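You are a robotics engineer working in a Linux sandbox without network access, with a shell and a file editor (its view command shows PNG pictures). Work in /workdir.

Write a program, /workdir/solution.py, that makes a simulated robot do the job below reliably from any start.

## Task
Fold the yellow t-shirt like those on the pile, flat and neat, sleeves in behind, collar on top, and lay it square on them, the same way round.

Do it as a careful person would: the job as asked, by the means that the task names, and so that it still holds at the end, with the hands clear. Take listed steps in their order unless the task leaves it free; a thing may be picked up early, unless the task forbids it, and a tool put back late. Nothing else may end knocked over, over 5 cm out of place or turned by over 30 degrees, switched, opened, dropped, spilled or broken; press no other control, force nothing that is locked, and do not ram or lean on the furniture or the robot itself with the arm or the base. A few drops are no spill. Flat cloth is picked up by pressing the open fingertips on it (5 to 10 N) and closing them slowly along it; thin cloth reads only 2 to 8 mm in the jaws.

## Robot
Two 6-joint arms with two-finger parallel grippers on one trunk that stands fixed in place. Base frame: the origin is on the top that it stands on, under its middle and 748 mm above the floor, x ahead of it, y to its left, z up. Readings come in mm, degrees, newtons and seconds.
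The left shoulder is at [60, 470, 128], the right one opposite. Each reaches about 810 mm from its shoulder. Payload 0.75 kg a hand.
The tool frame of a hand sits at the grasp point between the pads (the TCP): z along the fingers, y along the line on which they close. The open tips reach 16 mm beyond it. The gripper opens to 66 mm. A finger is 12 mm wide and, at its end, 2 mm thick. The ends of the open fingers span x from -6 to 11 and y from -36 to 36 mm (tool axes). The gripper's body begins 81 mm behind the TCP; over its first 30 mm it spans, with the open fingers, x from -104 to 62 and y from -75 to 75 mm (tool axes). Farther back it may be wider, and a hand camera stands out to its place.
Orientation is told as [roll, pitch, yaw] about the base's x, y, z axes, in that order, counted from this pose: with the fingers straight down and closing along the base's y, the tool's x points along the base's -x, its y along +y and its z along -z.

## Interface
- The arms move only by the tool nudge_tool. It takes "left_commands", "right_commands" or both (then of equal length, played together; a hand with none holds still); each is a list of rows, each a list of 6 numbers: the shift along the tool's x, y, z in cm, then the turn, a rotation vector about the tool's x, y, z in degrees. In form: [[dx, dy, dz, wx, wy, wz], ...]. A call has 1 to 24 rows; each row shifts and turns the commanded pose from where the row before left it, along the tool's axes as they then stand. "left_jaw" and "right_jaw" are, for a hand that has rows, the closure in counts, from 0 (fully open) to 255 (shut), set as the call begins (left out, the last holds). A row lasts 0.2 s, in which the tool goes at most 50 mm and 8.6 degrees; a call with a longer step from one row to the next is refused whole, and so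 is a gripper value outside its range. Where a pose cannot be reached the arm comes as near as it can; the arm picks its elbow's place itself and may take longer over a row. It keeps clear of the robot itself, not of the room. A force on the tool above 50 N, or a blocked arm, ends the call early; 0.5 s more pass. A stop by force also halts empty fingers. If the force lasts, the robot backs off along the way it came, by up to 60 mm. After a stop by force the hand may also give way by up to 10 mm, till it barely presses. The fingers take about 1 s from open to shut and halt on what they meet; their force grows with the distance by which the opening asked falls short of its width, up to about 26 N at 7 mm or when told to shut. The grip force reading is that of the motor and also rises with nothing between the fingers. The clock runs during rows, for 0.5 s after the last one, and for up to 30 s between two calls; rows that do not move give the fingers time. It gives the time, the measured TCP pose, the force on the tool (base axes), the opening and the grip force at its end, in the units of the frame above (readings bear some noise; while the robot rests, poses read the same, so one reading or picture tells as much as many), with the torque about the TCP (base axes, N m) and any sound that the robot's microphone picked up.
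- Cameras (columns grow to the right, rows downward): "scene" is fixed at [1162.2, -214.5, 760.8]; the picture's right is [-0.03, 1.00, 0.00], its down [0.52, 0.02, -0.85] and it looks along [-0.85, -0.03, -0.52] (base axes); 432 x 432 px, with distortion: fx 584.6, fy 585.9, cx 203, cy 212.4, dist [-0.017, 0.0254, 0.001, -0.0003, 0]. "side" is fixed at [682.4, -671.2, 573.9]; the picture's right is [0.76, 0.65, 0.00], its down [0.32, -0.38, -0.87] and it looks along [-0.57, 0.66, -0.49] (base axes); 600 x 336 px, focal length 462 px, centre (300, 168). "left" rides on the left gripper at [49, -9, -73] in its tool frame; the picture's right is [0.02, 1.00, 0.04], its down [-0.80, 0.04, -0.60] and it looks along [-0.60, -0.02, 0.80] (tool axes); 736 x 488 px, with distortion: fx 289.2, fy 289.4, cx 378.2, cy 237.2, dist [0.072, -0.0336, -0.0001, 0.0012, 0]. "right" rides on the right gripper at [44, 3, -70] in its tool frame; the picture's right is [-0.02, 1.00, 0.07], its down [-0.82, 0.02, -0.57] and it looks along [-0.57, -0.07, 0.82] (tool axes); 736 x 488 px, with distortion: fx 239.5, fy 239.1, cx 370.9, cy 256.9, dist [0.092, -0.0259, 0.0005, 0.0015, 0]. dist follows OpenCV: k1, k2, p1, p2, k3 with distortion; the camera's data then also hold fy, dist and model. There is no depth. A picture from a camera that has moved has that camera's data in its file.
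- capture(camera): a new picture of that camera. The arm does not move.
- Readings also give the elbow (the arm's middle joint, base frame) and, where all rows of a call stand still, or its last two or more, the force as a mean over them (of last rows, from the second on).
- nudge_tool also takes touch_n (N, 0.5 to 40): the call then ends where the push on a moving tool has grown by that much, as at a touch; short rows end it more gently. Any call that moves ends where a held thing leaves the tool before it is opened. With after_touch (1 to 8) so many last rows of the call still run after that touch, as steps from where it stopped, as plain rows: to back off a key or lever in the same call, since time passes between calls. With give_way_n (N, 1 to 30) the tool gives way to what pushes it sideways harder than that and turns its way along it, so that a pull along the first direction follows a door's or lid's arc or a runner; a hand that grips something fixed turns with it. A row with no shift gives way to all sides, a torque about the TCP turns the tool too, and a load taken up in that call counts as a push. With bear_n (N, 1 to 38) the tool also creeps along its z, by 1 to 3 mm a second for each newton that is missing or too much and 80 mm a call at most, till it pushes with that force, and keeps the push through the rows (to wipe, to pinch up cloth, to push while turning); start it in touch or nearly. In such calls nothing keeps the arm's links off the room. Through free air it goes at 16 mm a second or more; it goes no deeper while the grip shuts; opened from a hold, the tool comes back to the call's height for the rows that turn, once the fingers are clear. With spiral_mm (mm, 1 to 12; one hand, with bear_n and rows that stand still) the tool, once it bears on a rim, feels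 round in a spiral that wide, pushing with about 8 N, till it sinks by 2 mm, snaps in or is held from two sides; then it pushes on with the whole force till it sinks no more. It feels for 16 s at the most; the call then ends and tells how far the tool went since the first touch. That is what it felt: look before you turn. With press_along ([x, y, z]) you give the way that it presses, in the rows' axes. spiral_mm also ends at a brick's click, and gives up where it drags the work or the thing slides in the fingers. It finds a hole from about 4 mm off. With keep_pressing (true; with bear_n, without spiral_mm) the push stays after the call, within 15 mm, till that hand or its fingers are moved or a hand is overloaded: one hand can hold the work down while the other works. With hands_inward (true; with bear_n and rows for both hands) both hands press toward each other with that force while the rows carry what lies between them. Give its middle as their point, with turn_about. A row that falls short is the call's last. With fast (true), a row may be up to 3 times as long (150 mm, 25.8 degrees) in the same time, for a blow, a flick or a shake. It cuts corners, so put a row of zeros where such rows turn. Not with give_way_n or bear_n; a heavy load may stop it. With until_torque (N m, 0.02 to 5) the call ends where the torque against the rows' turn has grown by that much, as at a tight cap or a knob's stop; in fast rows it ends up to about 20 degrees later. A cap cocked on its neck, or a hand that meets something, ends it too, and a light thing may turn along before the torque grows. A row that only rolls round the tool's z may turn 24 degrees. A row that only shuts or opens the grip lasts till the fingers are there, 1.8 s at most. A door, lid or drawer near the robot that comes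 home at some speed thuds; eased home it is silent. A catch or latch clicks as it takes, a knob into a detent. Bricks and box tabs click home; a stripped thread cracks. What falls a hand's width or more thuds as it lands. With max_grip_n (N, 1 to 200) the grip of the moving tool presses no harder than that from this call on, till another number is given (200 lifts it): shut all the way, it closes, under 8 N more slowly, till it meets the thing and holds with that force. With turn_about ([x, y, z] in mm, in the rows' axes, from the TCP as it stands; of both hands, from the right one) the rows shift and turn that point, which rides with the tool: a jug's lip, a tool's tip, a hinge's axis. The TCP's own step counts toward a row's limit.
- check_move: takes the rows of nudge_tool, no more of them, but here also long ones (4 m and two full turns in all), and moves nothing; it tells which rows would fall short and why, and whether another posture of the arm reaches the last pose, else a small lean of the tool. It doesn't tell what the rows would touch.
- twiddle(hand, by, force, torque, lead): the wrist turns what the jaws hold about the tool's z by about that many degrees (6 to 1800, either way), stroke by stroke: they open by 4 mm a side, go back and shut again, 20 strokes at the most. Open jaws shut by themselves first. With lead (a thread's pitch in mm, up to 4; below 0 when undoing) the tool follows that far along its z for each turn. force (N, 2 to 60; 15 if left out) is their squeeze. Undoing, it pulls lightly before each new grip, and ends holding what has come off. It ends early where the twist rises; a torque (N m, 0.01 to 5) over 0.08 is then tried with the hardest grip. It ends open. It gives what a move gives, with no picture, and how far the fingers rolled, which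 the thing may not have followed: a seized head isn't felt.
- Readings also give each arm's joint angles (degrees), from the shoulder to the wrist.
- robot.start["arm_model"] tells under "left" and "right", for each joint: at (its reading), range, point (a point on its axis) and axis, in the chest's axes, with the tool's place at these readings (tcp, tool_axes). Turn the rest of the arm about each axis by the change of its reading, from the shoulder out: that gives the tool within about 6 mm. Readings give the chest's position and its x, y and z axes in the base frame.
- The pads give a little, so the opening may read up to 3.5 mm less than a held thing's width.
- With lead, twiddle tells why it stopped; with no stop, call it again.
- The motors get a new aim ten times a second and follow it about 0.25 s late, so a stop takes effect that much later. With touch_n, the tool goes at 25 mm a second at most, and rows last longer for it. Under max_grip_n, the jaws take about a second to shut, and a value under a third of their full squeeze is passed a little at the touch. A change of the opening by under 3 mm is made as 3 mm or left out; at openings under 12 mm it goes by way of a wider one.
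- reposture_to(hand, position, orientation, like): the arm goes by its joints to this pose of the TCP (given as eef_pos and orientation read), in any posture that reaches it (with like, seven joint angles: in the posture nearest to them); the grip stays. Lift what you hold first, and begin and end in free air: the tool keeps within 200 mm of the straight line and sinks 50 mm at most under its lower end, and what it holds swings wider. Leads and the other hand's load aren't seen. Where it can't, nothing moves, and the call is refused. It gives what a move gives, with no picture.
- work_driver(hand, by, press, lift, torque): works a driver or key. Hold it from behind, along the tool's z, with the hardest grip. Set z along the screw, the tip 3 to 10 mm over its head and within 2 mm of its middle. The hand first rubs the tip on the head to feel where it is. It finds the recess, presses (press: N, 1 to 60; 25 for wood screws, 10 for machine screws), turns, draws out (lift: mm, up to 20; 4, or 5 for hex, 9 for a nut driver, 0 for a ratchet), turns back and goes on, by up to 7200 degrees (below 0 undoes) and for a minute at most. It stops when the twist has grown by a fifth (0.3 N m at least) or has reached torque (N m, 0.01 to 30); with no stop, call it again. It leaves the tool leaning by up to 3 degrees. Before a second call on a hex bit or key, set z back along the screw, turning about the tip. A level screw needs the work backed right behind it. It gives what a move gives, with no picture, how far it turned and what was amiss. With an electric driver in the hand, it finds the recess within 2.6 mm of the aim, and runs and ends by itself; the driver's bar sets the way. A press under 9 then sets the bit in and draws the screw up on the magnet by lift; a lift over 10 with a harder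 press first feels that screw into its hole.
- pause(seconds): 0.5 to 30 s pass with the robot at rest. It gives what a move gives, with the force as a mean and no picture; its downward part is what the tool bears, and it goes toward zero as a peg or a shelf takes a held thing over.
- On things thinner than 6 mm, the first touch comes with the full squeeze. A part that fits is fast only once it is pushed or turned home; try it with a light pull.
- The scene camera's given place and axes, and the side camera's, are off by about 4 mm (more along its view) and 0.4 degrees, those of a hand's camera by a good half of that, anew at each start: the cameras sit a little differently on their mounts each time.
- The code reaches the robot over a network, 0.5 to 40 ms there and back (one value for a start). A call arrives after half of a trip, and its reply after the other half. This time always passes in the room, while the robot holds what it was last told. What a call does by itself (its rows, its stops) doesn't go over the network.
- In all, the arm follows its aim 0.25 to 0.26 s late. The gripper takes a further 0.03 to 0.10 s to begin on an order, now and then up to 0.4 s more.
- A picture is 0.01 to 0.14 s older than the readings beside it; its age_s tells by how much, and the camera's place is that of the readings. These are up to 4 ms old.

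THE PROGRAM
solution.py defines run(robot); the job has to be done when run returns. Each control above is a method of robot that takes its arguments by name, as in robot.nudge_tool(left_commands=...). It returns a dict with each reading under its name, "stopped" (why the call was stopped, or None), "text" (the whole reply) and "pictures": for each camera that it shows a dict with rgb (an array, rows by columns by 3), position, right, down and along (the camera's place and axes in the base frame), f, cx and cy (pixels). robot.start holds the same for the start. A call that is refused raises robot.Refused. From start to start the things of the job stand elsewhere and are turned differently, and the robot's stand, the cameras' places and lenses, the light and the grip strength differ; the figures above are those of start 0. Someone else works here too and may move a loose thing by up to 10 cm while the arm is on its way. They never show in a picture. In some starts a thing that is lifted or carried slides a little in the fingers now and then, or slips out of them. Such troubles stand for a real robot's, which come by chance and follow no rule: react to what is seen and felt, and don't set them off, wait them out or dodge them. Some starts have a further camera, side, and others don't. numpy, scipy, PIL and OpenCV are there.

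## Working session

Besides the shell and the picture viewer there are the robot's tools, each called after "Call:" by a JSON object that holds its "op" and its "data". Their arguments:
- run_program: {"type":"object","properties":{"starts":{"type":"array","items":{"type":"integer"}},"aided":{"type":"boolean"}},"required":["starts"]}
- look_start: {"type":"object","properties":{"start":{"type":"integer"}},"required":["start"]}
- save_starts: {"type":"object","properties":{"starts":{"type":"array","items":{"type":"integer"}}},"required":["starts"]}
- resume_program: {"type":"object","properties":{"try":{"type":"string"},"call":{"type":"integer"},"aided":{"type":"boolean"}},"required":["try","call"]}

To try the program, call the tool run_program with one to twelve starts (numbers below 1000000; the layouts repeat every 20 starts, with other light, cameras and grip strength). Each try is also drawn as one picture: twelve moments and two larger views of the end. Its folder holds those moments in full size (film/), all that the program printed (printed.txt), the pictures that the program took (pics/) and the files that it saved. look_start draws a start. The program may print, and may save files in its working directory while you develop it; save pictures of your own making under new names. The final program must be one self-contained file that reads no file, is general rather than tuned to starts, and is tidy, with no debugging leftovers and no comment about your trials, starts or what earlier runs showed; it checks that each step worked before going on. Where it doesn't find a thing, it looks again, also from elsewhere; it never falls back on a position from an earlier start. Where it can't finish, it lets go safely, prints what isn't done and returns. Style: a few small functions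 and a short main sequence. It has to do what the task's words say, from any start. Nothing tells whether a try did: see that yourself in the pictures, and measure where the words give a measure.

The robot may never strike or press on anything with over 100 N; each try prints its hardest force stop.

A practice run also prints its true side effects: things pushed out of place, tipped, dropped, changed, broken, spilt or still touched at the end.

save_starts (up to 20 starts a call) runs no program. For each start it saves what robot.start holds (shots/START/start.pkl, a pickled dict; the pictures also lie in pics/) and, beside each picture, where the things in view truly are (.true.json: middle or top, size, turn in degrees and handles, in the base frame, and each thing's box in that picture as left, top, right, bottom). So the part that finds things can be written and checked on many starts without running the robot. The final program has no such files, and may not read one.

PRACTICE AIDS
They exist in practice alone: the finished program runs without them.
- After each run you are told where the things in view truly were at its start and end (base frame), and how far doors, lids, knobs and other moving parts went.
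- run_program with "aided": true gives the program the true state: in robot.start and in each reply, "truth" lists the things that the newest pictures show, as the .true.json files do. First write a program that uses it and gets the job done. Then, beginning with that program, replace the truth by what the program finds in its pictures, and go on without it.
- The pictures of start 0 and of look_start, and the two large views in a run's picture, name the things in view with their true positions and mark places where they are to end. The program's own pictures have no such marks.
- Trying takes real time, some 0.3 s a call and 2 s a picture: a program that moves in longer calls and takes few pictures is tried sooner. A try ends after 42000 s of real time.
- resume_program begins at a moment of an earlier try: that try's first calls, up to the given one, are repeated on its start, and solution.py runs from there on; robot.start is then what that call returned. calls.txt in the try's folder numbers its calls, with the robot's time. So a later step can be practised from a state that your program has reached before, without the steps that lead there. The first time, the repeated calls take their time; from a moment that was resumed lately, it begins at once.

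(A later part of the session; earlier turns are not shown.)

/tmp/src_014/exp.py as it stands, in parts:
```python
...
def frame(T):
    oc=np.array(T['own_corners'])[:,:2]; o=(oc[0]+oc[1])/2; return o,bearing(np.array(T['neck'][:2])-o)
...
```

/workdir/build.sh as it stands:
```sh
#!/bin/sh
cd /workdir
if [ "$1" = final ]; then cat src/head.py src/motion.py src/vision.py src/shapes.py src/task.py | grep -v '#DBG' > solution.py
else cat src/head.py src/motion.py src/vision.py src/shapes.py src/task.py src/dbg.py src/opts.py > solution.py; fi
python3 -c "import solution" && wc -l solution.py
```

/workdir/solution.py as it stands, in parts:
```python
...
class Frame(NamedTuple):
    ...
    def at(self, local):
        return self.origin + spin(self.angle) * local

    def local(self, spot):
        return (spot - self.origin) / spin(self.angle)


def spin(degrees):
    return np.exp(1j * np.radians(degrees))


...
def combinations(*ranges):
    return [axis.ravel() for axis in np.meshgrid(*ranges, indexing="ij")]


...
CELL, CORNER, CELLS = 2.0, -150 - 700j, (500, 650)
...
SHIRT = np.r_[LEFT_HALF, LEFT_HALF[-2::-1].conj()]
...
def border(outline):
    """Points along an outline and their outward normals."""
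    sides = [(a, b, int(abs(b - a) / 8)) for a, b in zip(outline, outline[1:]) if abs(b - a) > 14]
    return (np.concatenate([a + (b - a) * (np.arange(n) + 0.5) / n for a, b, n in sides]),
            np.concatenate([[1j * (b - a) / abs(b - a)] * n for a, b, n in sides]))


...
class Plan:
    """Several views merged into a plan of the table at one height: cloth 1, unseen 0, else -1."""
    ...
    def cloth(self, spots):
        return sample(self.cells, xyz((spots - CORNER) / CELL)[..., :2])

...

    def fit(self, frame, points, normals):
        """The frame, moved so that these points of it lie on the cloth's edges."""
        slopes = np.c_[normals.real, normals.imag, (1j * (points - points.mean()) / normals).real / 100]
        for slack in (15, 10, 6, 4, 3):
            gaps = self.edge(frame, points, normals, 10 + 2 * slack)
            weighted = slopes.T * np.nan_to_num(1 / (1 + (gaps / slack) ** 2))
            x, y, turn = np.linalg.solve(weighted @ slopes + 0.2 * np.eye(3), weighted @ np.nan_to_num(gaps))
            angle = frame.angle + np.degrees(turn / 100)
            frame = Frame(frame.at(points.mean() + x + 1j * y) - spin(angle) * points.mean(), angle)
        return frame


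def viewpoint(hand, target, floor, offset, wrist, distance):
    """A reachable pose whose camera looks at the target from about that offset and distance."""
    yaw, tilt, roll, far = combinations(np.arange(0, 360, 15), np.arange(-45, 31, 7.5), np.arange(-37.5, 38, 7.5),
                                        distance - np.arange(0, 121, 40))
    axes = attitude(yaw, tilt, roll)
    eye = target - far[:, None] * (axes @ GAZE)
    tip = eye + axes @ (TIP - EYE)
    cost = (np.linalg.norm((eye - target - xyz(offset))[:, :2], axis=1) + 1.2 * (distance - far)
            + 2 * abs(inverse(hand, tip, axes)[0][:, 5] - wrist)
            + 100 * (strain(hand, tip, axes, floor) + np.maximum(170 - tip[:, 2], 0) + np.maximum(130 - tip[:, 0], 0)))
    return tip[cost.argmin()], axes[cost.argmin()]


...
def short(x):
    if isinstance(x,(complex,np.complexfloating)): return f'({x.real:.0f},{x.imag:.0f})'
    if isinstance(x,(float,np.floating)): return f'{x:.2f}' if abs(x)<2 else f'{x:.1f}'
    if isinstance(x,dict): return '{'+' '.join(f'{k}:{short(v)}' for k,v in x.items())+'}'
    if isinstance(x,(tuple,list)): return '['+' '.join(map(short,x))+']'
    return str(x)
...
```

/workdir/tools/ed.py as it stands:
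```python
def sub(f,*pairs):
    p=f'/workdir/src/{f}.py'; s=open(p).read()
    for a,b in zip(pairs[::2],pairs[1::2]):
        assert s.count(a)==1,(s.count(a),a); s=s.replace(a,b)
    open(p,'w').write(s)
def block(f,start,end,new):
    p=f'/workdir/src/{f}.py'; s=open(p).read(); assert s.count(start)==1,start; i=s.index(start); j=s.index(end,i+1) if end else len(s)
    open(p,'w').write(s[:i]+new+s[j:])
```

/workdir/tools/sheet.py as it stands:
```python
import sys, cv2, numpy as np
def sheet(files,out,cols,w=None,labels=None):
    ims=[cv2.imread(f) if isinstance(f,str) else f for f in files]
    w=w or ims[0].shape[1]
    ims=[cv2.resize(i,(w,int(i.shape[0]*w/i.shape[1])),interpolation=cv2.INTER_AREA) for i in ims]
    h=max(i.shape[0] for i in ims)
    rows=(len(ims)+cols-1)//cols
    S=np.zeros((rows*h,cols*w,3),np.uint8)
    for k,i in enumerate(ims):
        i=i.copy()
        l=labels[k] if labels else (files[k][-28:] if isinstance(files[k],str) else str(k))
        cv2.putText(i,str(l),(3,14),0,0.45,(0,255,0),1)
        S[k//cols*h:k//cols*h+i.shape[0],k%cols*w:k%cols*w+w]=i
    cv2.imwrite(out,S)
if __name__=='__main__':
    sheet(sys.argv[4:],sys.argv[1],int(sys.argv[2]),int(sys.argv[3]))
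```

View /workdir/view/a.png

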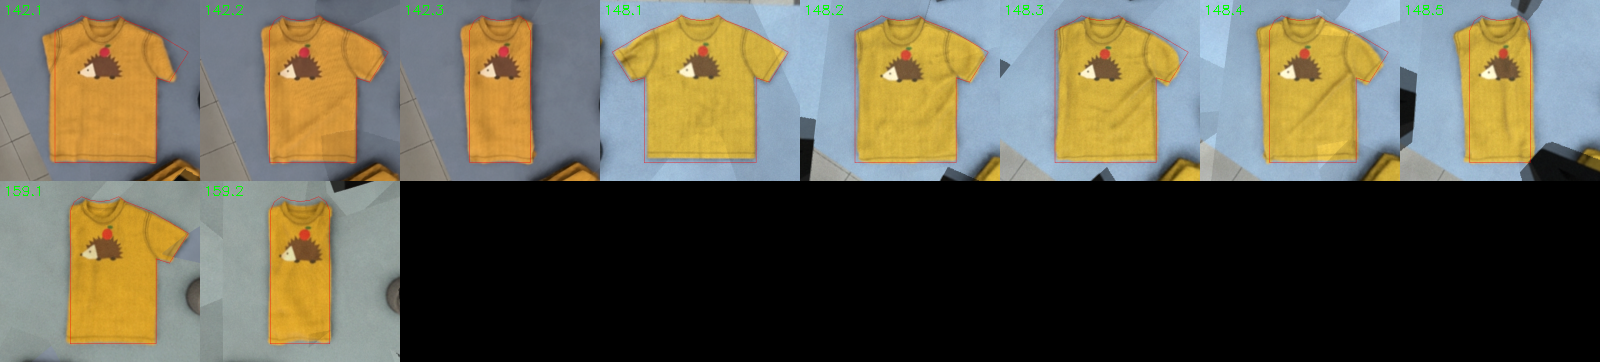

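View /workdir/view/b.png

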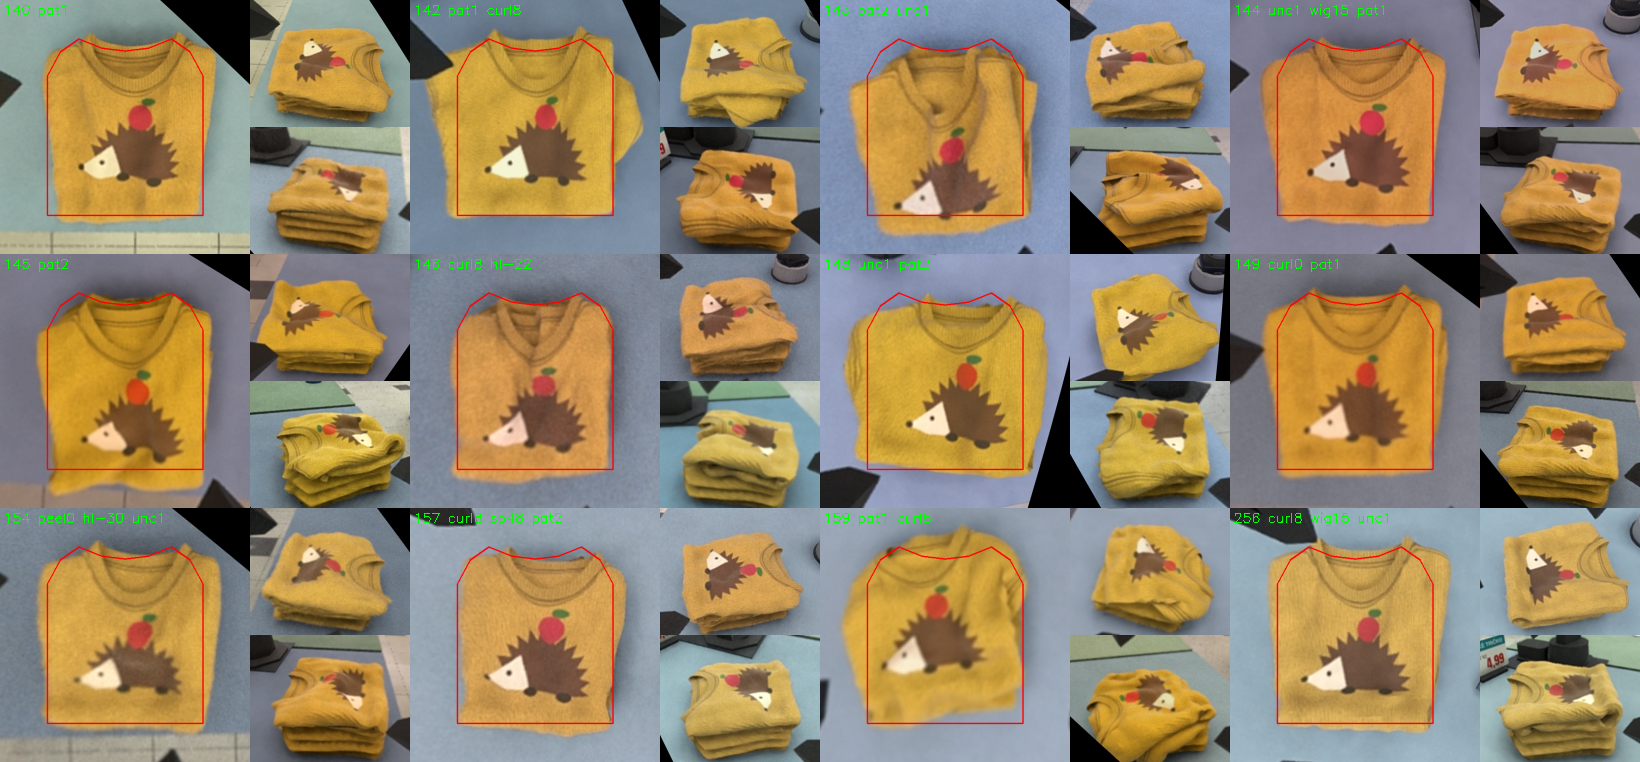

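```bash
cd /workdir && cp -r src /tmp/src_015 && for d in runs/015_*; do echo ${d#*start} $(tac $d/log.txt | sed '/^close look/q' | tac | grep -oE 'w [0-9]\.[0-9]' | cut -c3- | paste -d/ - -); done; cat > /tmp/e3.py <<'E'
exec(open('tools/ed.py').read())
sub('shapes','''

def viewpoint(''','''
    def fit_near(self, frame, outline, spot):
        """The frame of the cloth round one spot of an outline, which a rumple may have pulled aside."""
        points, normals = border(outline)
        near = abs(points - spot) < 200
        points, normals = points[near], normals[near]
        x, y, turn = combinations(np.arange(-66, 67, 6), np.arange(-66, 67, 6), np.arange(-32, 33, 4))
        origins, angles = frame.at(spot + x + 1j * y - spin(turn) * spot), frame.angle + turn
        inside, outside = (self.cloth(Frame(origins, angles).at((points + step * normals)[:, None])) for step in (-6, 6))
        best = np.argmax(np.average(inside - outside, 0, np.exp(-abs(points - spot) / 200))
                         - np.hypot(x, y) / 250 - abs(turn) / 250)
        return self.fit(Frame(origins[best], angles[best]), points, normals, (4, 3, 3))


def viewpoint(''','''    def fit(self, frame, points, normals):''','''    def fit(self, frame, points, normals, slacks=(15, 10, 6, 4, 3)):''','''in (15, 10, 6, 4, 3):
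''','''in slacks:
''')
E
python3 /tmp/e3.py; ./build.sh; cat > tools/local.py <<'E'
import sys,glob,re; sys.path[:0]=['/workdir','/workdir/tools']
from solution import *
from sheet import sheet
F=Frame(100+0j,0.); ims=[];L=[]
for d in sorted(glob.glob('/workdir/runs/01[0-9]_*')):
    n=int(re.findall(r'start(\d+)',d)[0])
    try: lines=[l for l in open(d+'/log.txt') if re.match('shirt|pile|close|SETB',l)]
    except: continue
    k=0; f=None
    for l,nx in zip(lines,lines[1:]+['']):
        if l[:4] in('shir','pile'): k+=1
        if l.startswith('shirt') and not nx.startswith('shirt') and l.split(']')[1].split()[0]=='0': f=f'{d}/plan{k:02d}_shirt.png'
    raw=cv2.imread(f) if f else None
    if raw is None: continue
    im=cv2.inpaint(raw,((raw==[0,0,255]).all(-1)).astype(np.uint8),2,cv2.INPAINT_TELEA); im=cv2.GaussianBlur(im.astype(float),(0,0),1)+6; y=np.log(im[...,1]/im[...,0])
    m=np.where(y>.45*np.median(y[280:400,230:310]),1.,-1.)
    p=Plan.__new__(Plan); S=F.local(CORNER+CELL*(np.arange(CELLS[0])[:,None]+1j*np.arange(CELLS[1]))); p.cells=ndimage.map_coordinates(m,[440-S.real,270-S.imag],order=0,cval=-1)
    out=[]
    for s in (26+84j,351+88j):
        g=p.fit_near(F,SHIRT,s); q=F.local(g.at(s)); out+=[q-s,round(g.angle)]; cv2.circle(raw,(int(270-q.imag),int(440-q.real)),7,(255,0,0),-1)
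        P=border(SHIRT)[0]
        for z in F.local(g.at(P[abs(P-s)<200])): cv2.circle(raw,(int(270-z.imag),int(440-z.real)),3,(255,0,0),-1)
    if max(abs(out[0]),abs(out[2]))>5: ims.append(raw); L.append(f'{n}'); print(n,short(out),end='; ')
sheet(ims,'/workdir/view/a.png',7,230,L)
E
python3 tools/local.py
```

```text
140 7.0/7.0 6.1/6.4 6.1/6.4 6.1/6.4
142 7.0/6.8 6.5/6.5 6.5/6.2 6.5/6.0
143 6.0/6.6 4.8/6.3 4.5/6.0 4.5/6.0
144 8.1/7.4 7.4/6.8 7.1/6.5 7.1/6.5
145 7.3/7.9 6.8/7.0 6.6/6.9 6.6/6.8
146 6.7/7.4 6.2/6.9 6.0/6.7 6.0/6.4
148 6.3/4.8 6.1/4.6 6.1/4.4 5.2/4.6
149 6.1/7.6 5.0/7.0 4.9/6.8 4.9/7.0
154 6.8/7.0 6.2/6.6 5.5/6.4 5.5/6.4
157 7.2/6.8 6.5/6.5 6.5/6.5
159 5.1/6.9 4.1/6.4 4.1/6.2 4.1/6.2
256 6.3/6.6 5.6/5.9 5.6/5.9 5.6/5.9
986 solution.py
62 [(1,-3) 0 (-26,-36) -17]; 68 [(2,-5) 0 (-31,-26) 25]; 70 [(14,-6) 1 (-0,-4) -1]; 78 [(13,-0) -3 (-3,-9) -1]; 83 [(7,-2) -1 (-3,-3) -1]; 85 [(5,-2) 0 (-2,-1) -1]; 88 [(18,-7) -2 (1,-9) -1]; 90 [(13,-4) 1 (-1,-2) -1]; 98 [(26,-5) -4 (5,-20) -3]; 99 [(5,-6) 1 (-2,-4) -1]; 102 [(1,-5) 0 (-26,-37) -17]; 103 [(6,-1) -1 (-3,-3) -1]; 108 [(14,-9) 0 (-1,-4) 0]; 110 [(15,-3) 0 (-1,-2) 0]; 111 [(5,-2) 0 (-1,-1) -1]; 118 [(10,-2) -1 (-2,-6) -1]; 119 [(7,-5) 1 (-1,-3) -1]; 120 [(1,-2) 0 (-4,-3) -2]; 122 [(1,-5) 0 (-27,-37) -17]; 123 [(7,-1) -1 (-2,-3) -1]; 128 [(15,-8) -1 (2,-10) -1]; 132 [(4,-4) 0 (-2,-3) -1]; 133 [(5,-3) 1 (0,0) 0]; 138 [(10,-2) -1 (-1,-5) 0]; 139 [(6,-5) 1 (-2,-3) -1]; 142 [(1,-4) 0 (-26,-37) -17]; 143 [(7,-2) -1 (-4,-4) -1]; 145 [(5,-2) 0 (-2,-1) -1]; 148 [(13,-10) 0 (-0,-7) 0]; 159 [(7,-5) 1 (-1,-3) -1]; 
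```

View /workdir/view/a.png

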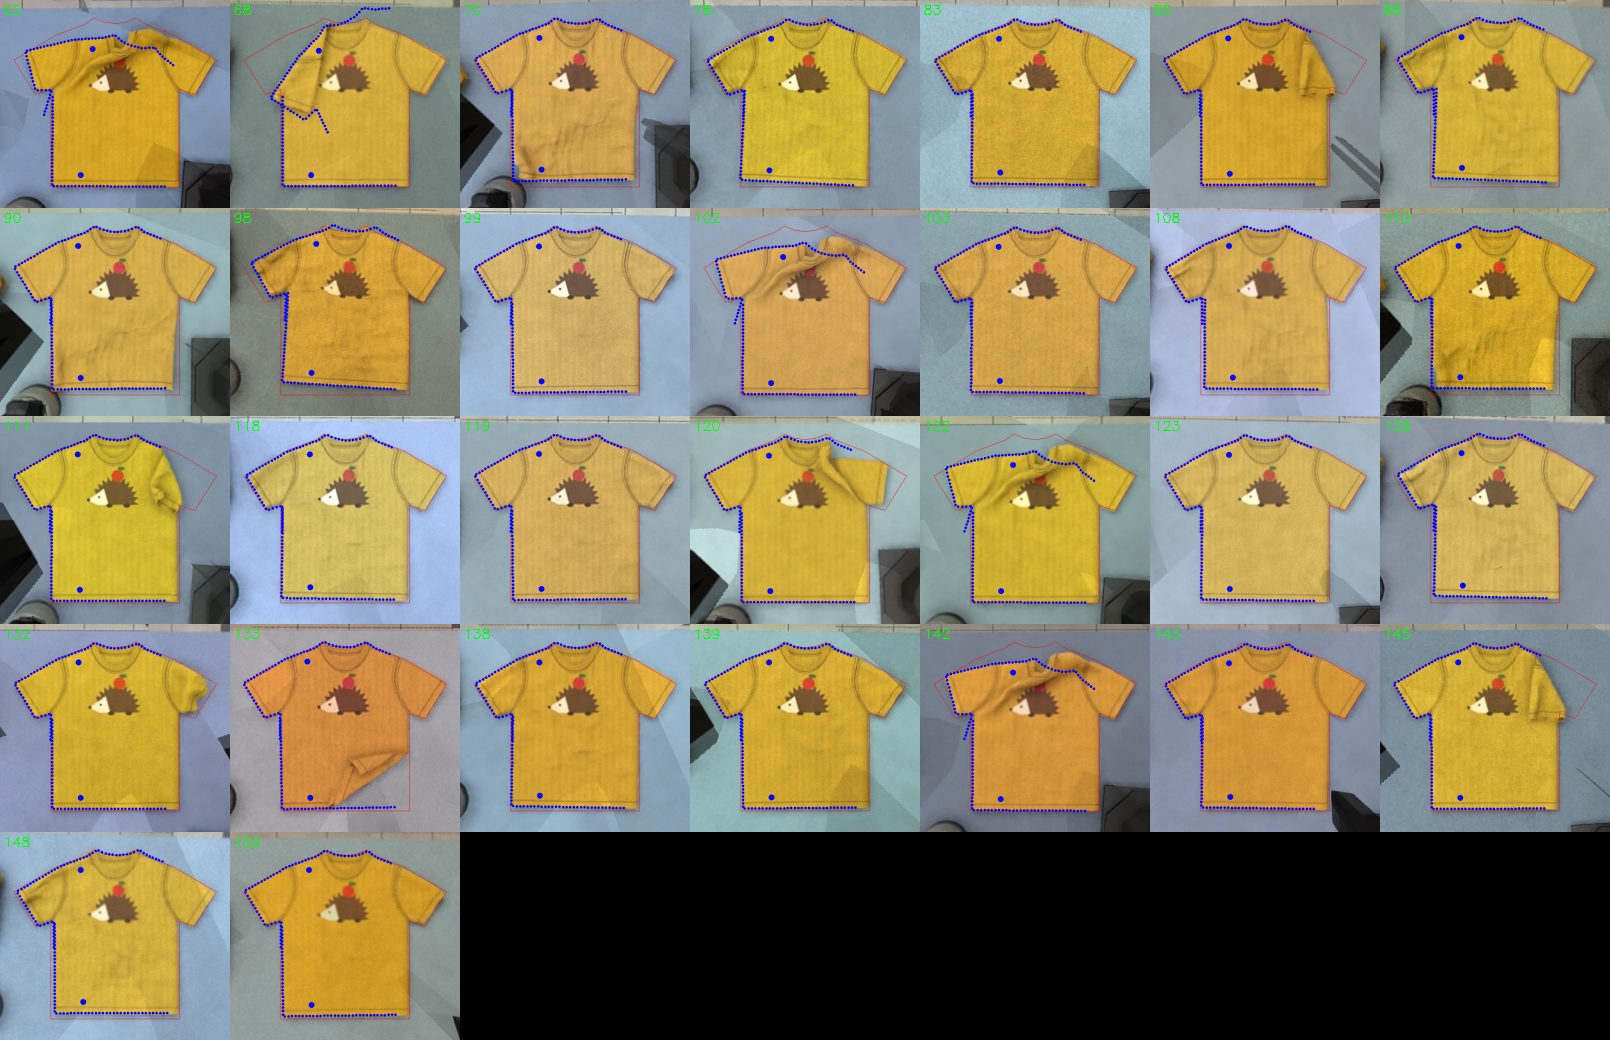

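```bash
cd /workdir && grep -n 'fit_near' src/*.py && sed -n '/^def fold_line/,/^def turned_over/p;/^def tuck_left_side/,$p' src/task.py && sed -n '/def find_shirt/,/def crowding/p' src/task.py
```

```text
src/shapes.py:75:    def fit_near(self, frame, outline, spot):
def fold_line(shirt, across):
    """The spots for the left hand (at the hem) and the right (at the shoulder) on a line along the shirt."""
    spots = {}
    for hand, end, way in (("left", 1j * across * (1 - V['tp'] / 100), -1), ("right", 372 + 1j * across * (1 + V['tp'] / 100), 1)):
        gaps = shirt.plan.edge(shirt.frame, end + 1j * np.arange(-8, 9, 4), way, 110)
        if np.isnan(gaps).all():
            raise Setback("the end of a fold line was not seen")
        spots[hand] = shirt.frame.at(end + way * (np.nanmedian(gaps) - 26))
    return spots


def rumpled(bench, shirt, side):
    """Whether the outline of the shirt's left (1) or right (-1) half is out of shape."""
    points, normals = border(bench.outline(shirt.stage))
    gaps = shirt.plan.edge(shirt.frame, points, normals, 30)[side * points.imag > -55]
    dbg('rumpled', [round(100 * np.mean(abs(gaps) < k)) for k in (6, 9, 12, 15)]) #DBG
    return np.mean(abs(gaps) < 12) < 0.88


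def turned_over(shirt):
def tuck_left_side(bench, shirt, across):
    """Lift the shirt by a line along its left side, turn it and lay it down on the part beyond the line."""
    spots, goal = fold_line(shirt, across), folding_place(bench)
    line, start = spots["right"] - spots["left"], sum(spots.values()) / 2
    angle = np.angle(line, deg=True)
    turn = wrap(goal.angle - angle + 90) - 90
    grips = bench.line_grips(spots, turn)
    keys = [(start - 1j * spin(angle) * back, share * turn, bench.table + height, 0, 0.1)
            for back, share, height in ((18, 0, 80), (78, 0.15, 300))]
    keys += [(goal.at(188 + 1j * (across - back)), turn, bench.table + height, lean, weight)
             for back, height, lean, weight in ((255, across + 258, 0, 0.1), (310, across + 222, 0, 0.1), (205, 150, 10, 0.1),
                                                (65, 25, 40, 0.3), (8, 14, 45, 1))]
    paths = bench.paths(grips, keys, spread=max(1, (350 - 0.38 * max(across, 92)) / abs(line)))
    bench.pinch(shirt.plan, grips)
    bench.carry(paths, 35)
    bench.release()


def tuck_right_side(bench, shirt):
    """Raise the right side by its fold line till the sleeve hangs free, and lay it back on the sleeve."""
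    spots = fold_line(shirt, -bench.half_width - V['s2'])
    angle = np.angle(spots["right"] - spots["left"], deg=True)
    grips = bench.line_grips(spots)
    keys = [(sum(spots.values()) / 2 + 1j * spin(angle) * back, 0, bench.table + height, -lean, weight)
            for back, height, lean, weight in ((18, 50, 0, 0.1), (140, 170, 0, 0.1), (95, 115, 10, 0.1),
                                               (30, 35, 40, 0.3), (5, 16, 45, 2))]
    paths = bench.paths(grips, keys)
    bench.pinch(shirt.plan, grips)
    bench.carry(paths, 30)
    bench.release()


def landing(bench, half):
    """The fingers' tilt and lean and their place behind the pile's far edge, as good as the right arm's reach allows.

    The more the fingers point forward, the farther the fold falls ahead of them when they open.
    """
    tilt, lean, short = combinations((37.5, 45), np.arange(-60, 46, 7.5), np.arange(0, 19, 3))
    end = np.interp(lean, (-60, 45), (32, 12)) + short * (1 + 0.7j)
    tips = xyz(bench.pile.at(bench.pile_end + end + 1j * half), bench.pile_top + 31)
    cost = 30 * strain("right", tips, attitude(bench.pile.angle - 90, tilt + V['curl'], lean), bench.floor) + 3 * tilt - lean + 15 * short
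    best = cost.argmin()
    dbg('landing', tilt[best], lean[best], end[best], cost[best]) #DBG
    return tilt[best], lean[best], end[best]


def fold_onto_pile(bench, shirt):
    """Lift the strip by its middle and lay it on the pile with the lower half underneath."""
    plan, frame = shirt.plan, shirt.frame
    along = np.arange(150.0, 351, 10)
    left, right = (np.nanmedian(plan.edge(frame, along + 1j * side * bench.half_width, 1j * side, 40)) for side in (1, -1))
    neck = np.nanmedian(plan.edge(frame, NECK + 1j * np.arange(-20, 21, 5), 1, 40))
    dbg('strip', left, right, neck) #DBG
    if not np.isfinite(left + right + neck):
        raise Setback("the edges of the folded sides were not seen")
    half = 84 - V['inset'] + 1.7 * (bench.half_width + (left + right) / 2 - 84)
    tilt, lean, end = landing(bench, half)
    middle = bench.pile_end - V['a'] - min(lean, 0) / 6 + neck + 0.5j * (left - right) - 3j
    grips = {hand: Grip(frame.at(middle + 1j * way * half), frame.angle - 90 * way, tilt) for hand, way in zip(HANDS, (-1, 1))}
    turn, top, early = wrap(bench.pile.angle - frame.angle), bench.pile_top, min(0, lean / 3)
    keys = [(frame.at(middle), 0, bench.table + 230, V['hl'], 0.3), (frame.at(middle - 50), 0.15 * turn, top + 220, V['hl'], 0.3)]
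    if V['peel']: #DBG
        keys[:1] = [(frame.at(middle + V['peel'] * share), 0, bench.table + height, 30 * share * np.sign(V['peel']), 0.1) for share, height in ((0.2, 50), (1, 160), (0.9, 230))] #DBG
    early = V['hl'] or early #DBG
    keys += [(bench.pile.at(bench.pile_end + back + 1j * end.imag), turn, top + height, early + share * (lean - early), weight)
             for back, height, share, weight in ((V['b0'] + 5, 210, 0, 0.3), (V['b0'], 168, 0, 0.3), (V['b1'], 112, 0.3, 0.3),
                                                 (42 + end.real / 2, 58, 0.8, 0.5), (end.real, 31, 1, 3))]
    paths = bench.paths(grips, keys, 1, V['curl'], 4)
    bench.pinch(plan, grips, opening=60, force=12)
    bench.carry({hand: path[:-5] for hand, path in paths.items()}, V['sp']) #DBG
    paths = {hand: path[-5:] for hand, path in paths.items()} #DBG
    if V['wig']: #DBG
        paths = {hand: [(tip + xyz(1j * spin(bench.pile.angle) * V['wig'] * k), axes) for i, (tip, axes) in enumerate(path) for k in ((0, 1, 1, -1, -1, 0) if i in (1, 2) else (0,))] for hand, path in paths.items()} #DBG
    bench.carry(paths)
    bench.release(V['ro'], 55)


def smooth(bench):
    """Pat the shirt on the pile flat."""
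    if V['pat'] == 1:
        keys = [(along + 1j * across, height) for along in (335, 280, 228) for across in (-20, 20) for height in (60, 6, 6, 60)]
    else:
        keys = [(along + 1j * across, height) for across in (-25, 25) for along, height in ((275, 75), (275, 32), (235, 26), (195, 24), (195, 75))]
    spots, heights = np.transpose(keys)
    tips = xyz(bench.pile.at(spots), bench.pile_top + heights.real)
    axes = min((attitude(bench.pile.angle + flip) for flip in (0, 180)), key=lambda axes: strain("left", tips, axes, bench.floor).sum())
    bench.arms.travel({"left": (tips[0], axes)})
    bench.arms.follow({"left": [(tip, axes) for tip in tips]}, 14)


def fold_shirt(bench):
    """Look at the shirt and do the step that its state calls for, till it lies on the pile."""
    stages, strokes = {SPREAD}, 0
    for _ in range(10):
        try:
            shirt = bench.find_shirt(stages)
            flap = shirt.stage == SPREAD and strokes < 3 and turned_over(shirt)
            if flap:
                strokes += 1
                stroke_open(bench, shirt, *flap, clearance=9 - 2 * strokes)
            elif shirt.stage == SPREAD and rumpled(bench, shirt, 1):
                stages.add(SHAKEN_OUT)
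                tuck_left_side(bench, shirt, 130)
            elif shirt.stage < ONE_SIDE_IN:
                stages.add(ONE_SIDE_IN)
                tuck_left_side(bench, shirt, bench.half_width + V['s1'])
            elif shirt.stage == ONE_SIDE_IN:
                stages.add(STRIP)
                tuck_right_side(bench, shirt)
            else:
                bench.measure_pile()
                return fold_onto_pile(bench, shirt)
        except Setback as setback:
            print("Setback:", setback)
            dbg('SETBACK', setback) #DBG
            bench.release()
    raise Setback("the shirt is not folded onto the pile")


def square_up(bench):
    for _ in range(2):
        spot, height = bench.find_print(bench.pile_views(), bench.pile)
        offset = bench.pile.local(spot) - bench.pile.local(bench.pile_print)
        dbg('print', offset, height - bench.pile_top) #DBG
        dbg_truth(bench) #DBG
        if not V['pat'] or _:
            return
        smooth(bench)


def run(robot):
    bench = Bench(robot)
    dbg_start(bench) #DBG
    try:
        bench.survey()
        fold_shirt(bench)
        square_up(bench)
        dbg_end(bench) #DBG
        bench.arms.travel({})
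    except (Setback, robot.Refused) as setback:
        print("Not done:", setback)
    def find_shirt(self, stages):
        """The shirt on the table and the one of these stages that it is in."""
        views = []
        for hand, wrists in (("right", (-90, 90)), ("right", (45, -45)), ("left", (-60, 60))):
            views += self.look(hand, self.shirt_spot, self.table, [(0, wrist, 520) for wrist in wrists])
            plan = self.plan(views, self.table + 7)
            found = [(*plan.search(self.outline(stage), avoid=self.pile.at(FOLDED)), stage) for stage in stages]
            frame, score, stage = max(found, key=lambda match: match[1])
            points, normals = border(self.outline(stage))
            if stage in (SHAKEN_OUT, ONE_SIDE_IN):
                frame = plan.fit(frame, points[points.imag < 70], normals[points.imag < 70])
            seen = np.mean(plan.cloth(frame.at(points)) != 0)
            dbg_edges(plan, frame, stage) #DBG
            dbg_plan('shirt', plan, frame, self.outline(stage), stage, seen, np.round([100 * f[1] for f in found])) #DBG
            if score > 0.5:
                self.shirt_spot = frame.at(220)
                if seen > 0.98 or hand == "left":
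                    return Shirt(plan, frame, stage)
        raise Setback("the shirt does not lie spread out on the table")

    def outline(self, stage):
        return trimmed(*[(), (122,), (self.half_width,), (self.half_width, self.half_width)][stage])

    def crowding(self, spots):
```

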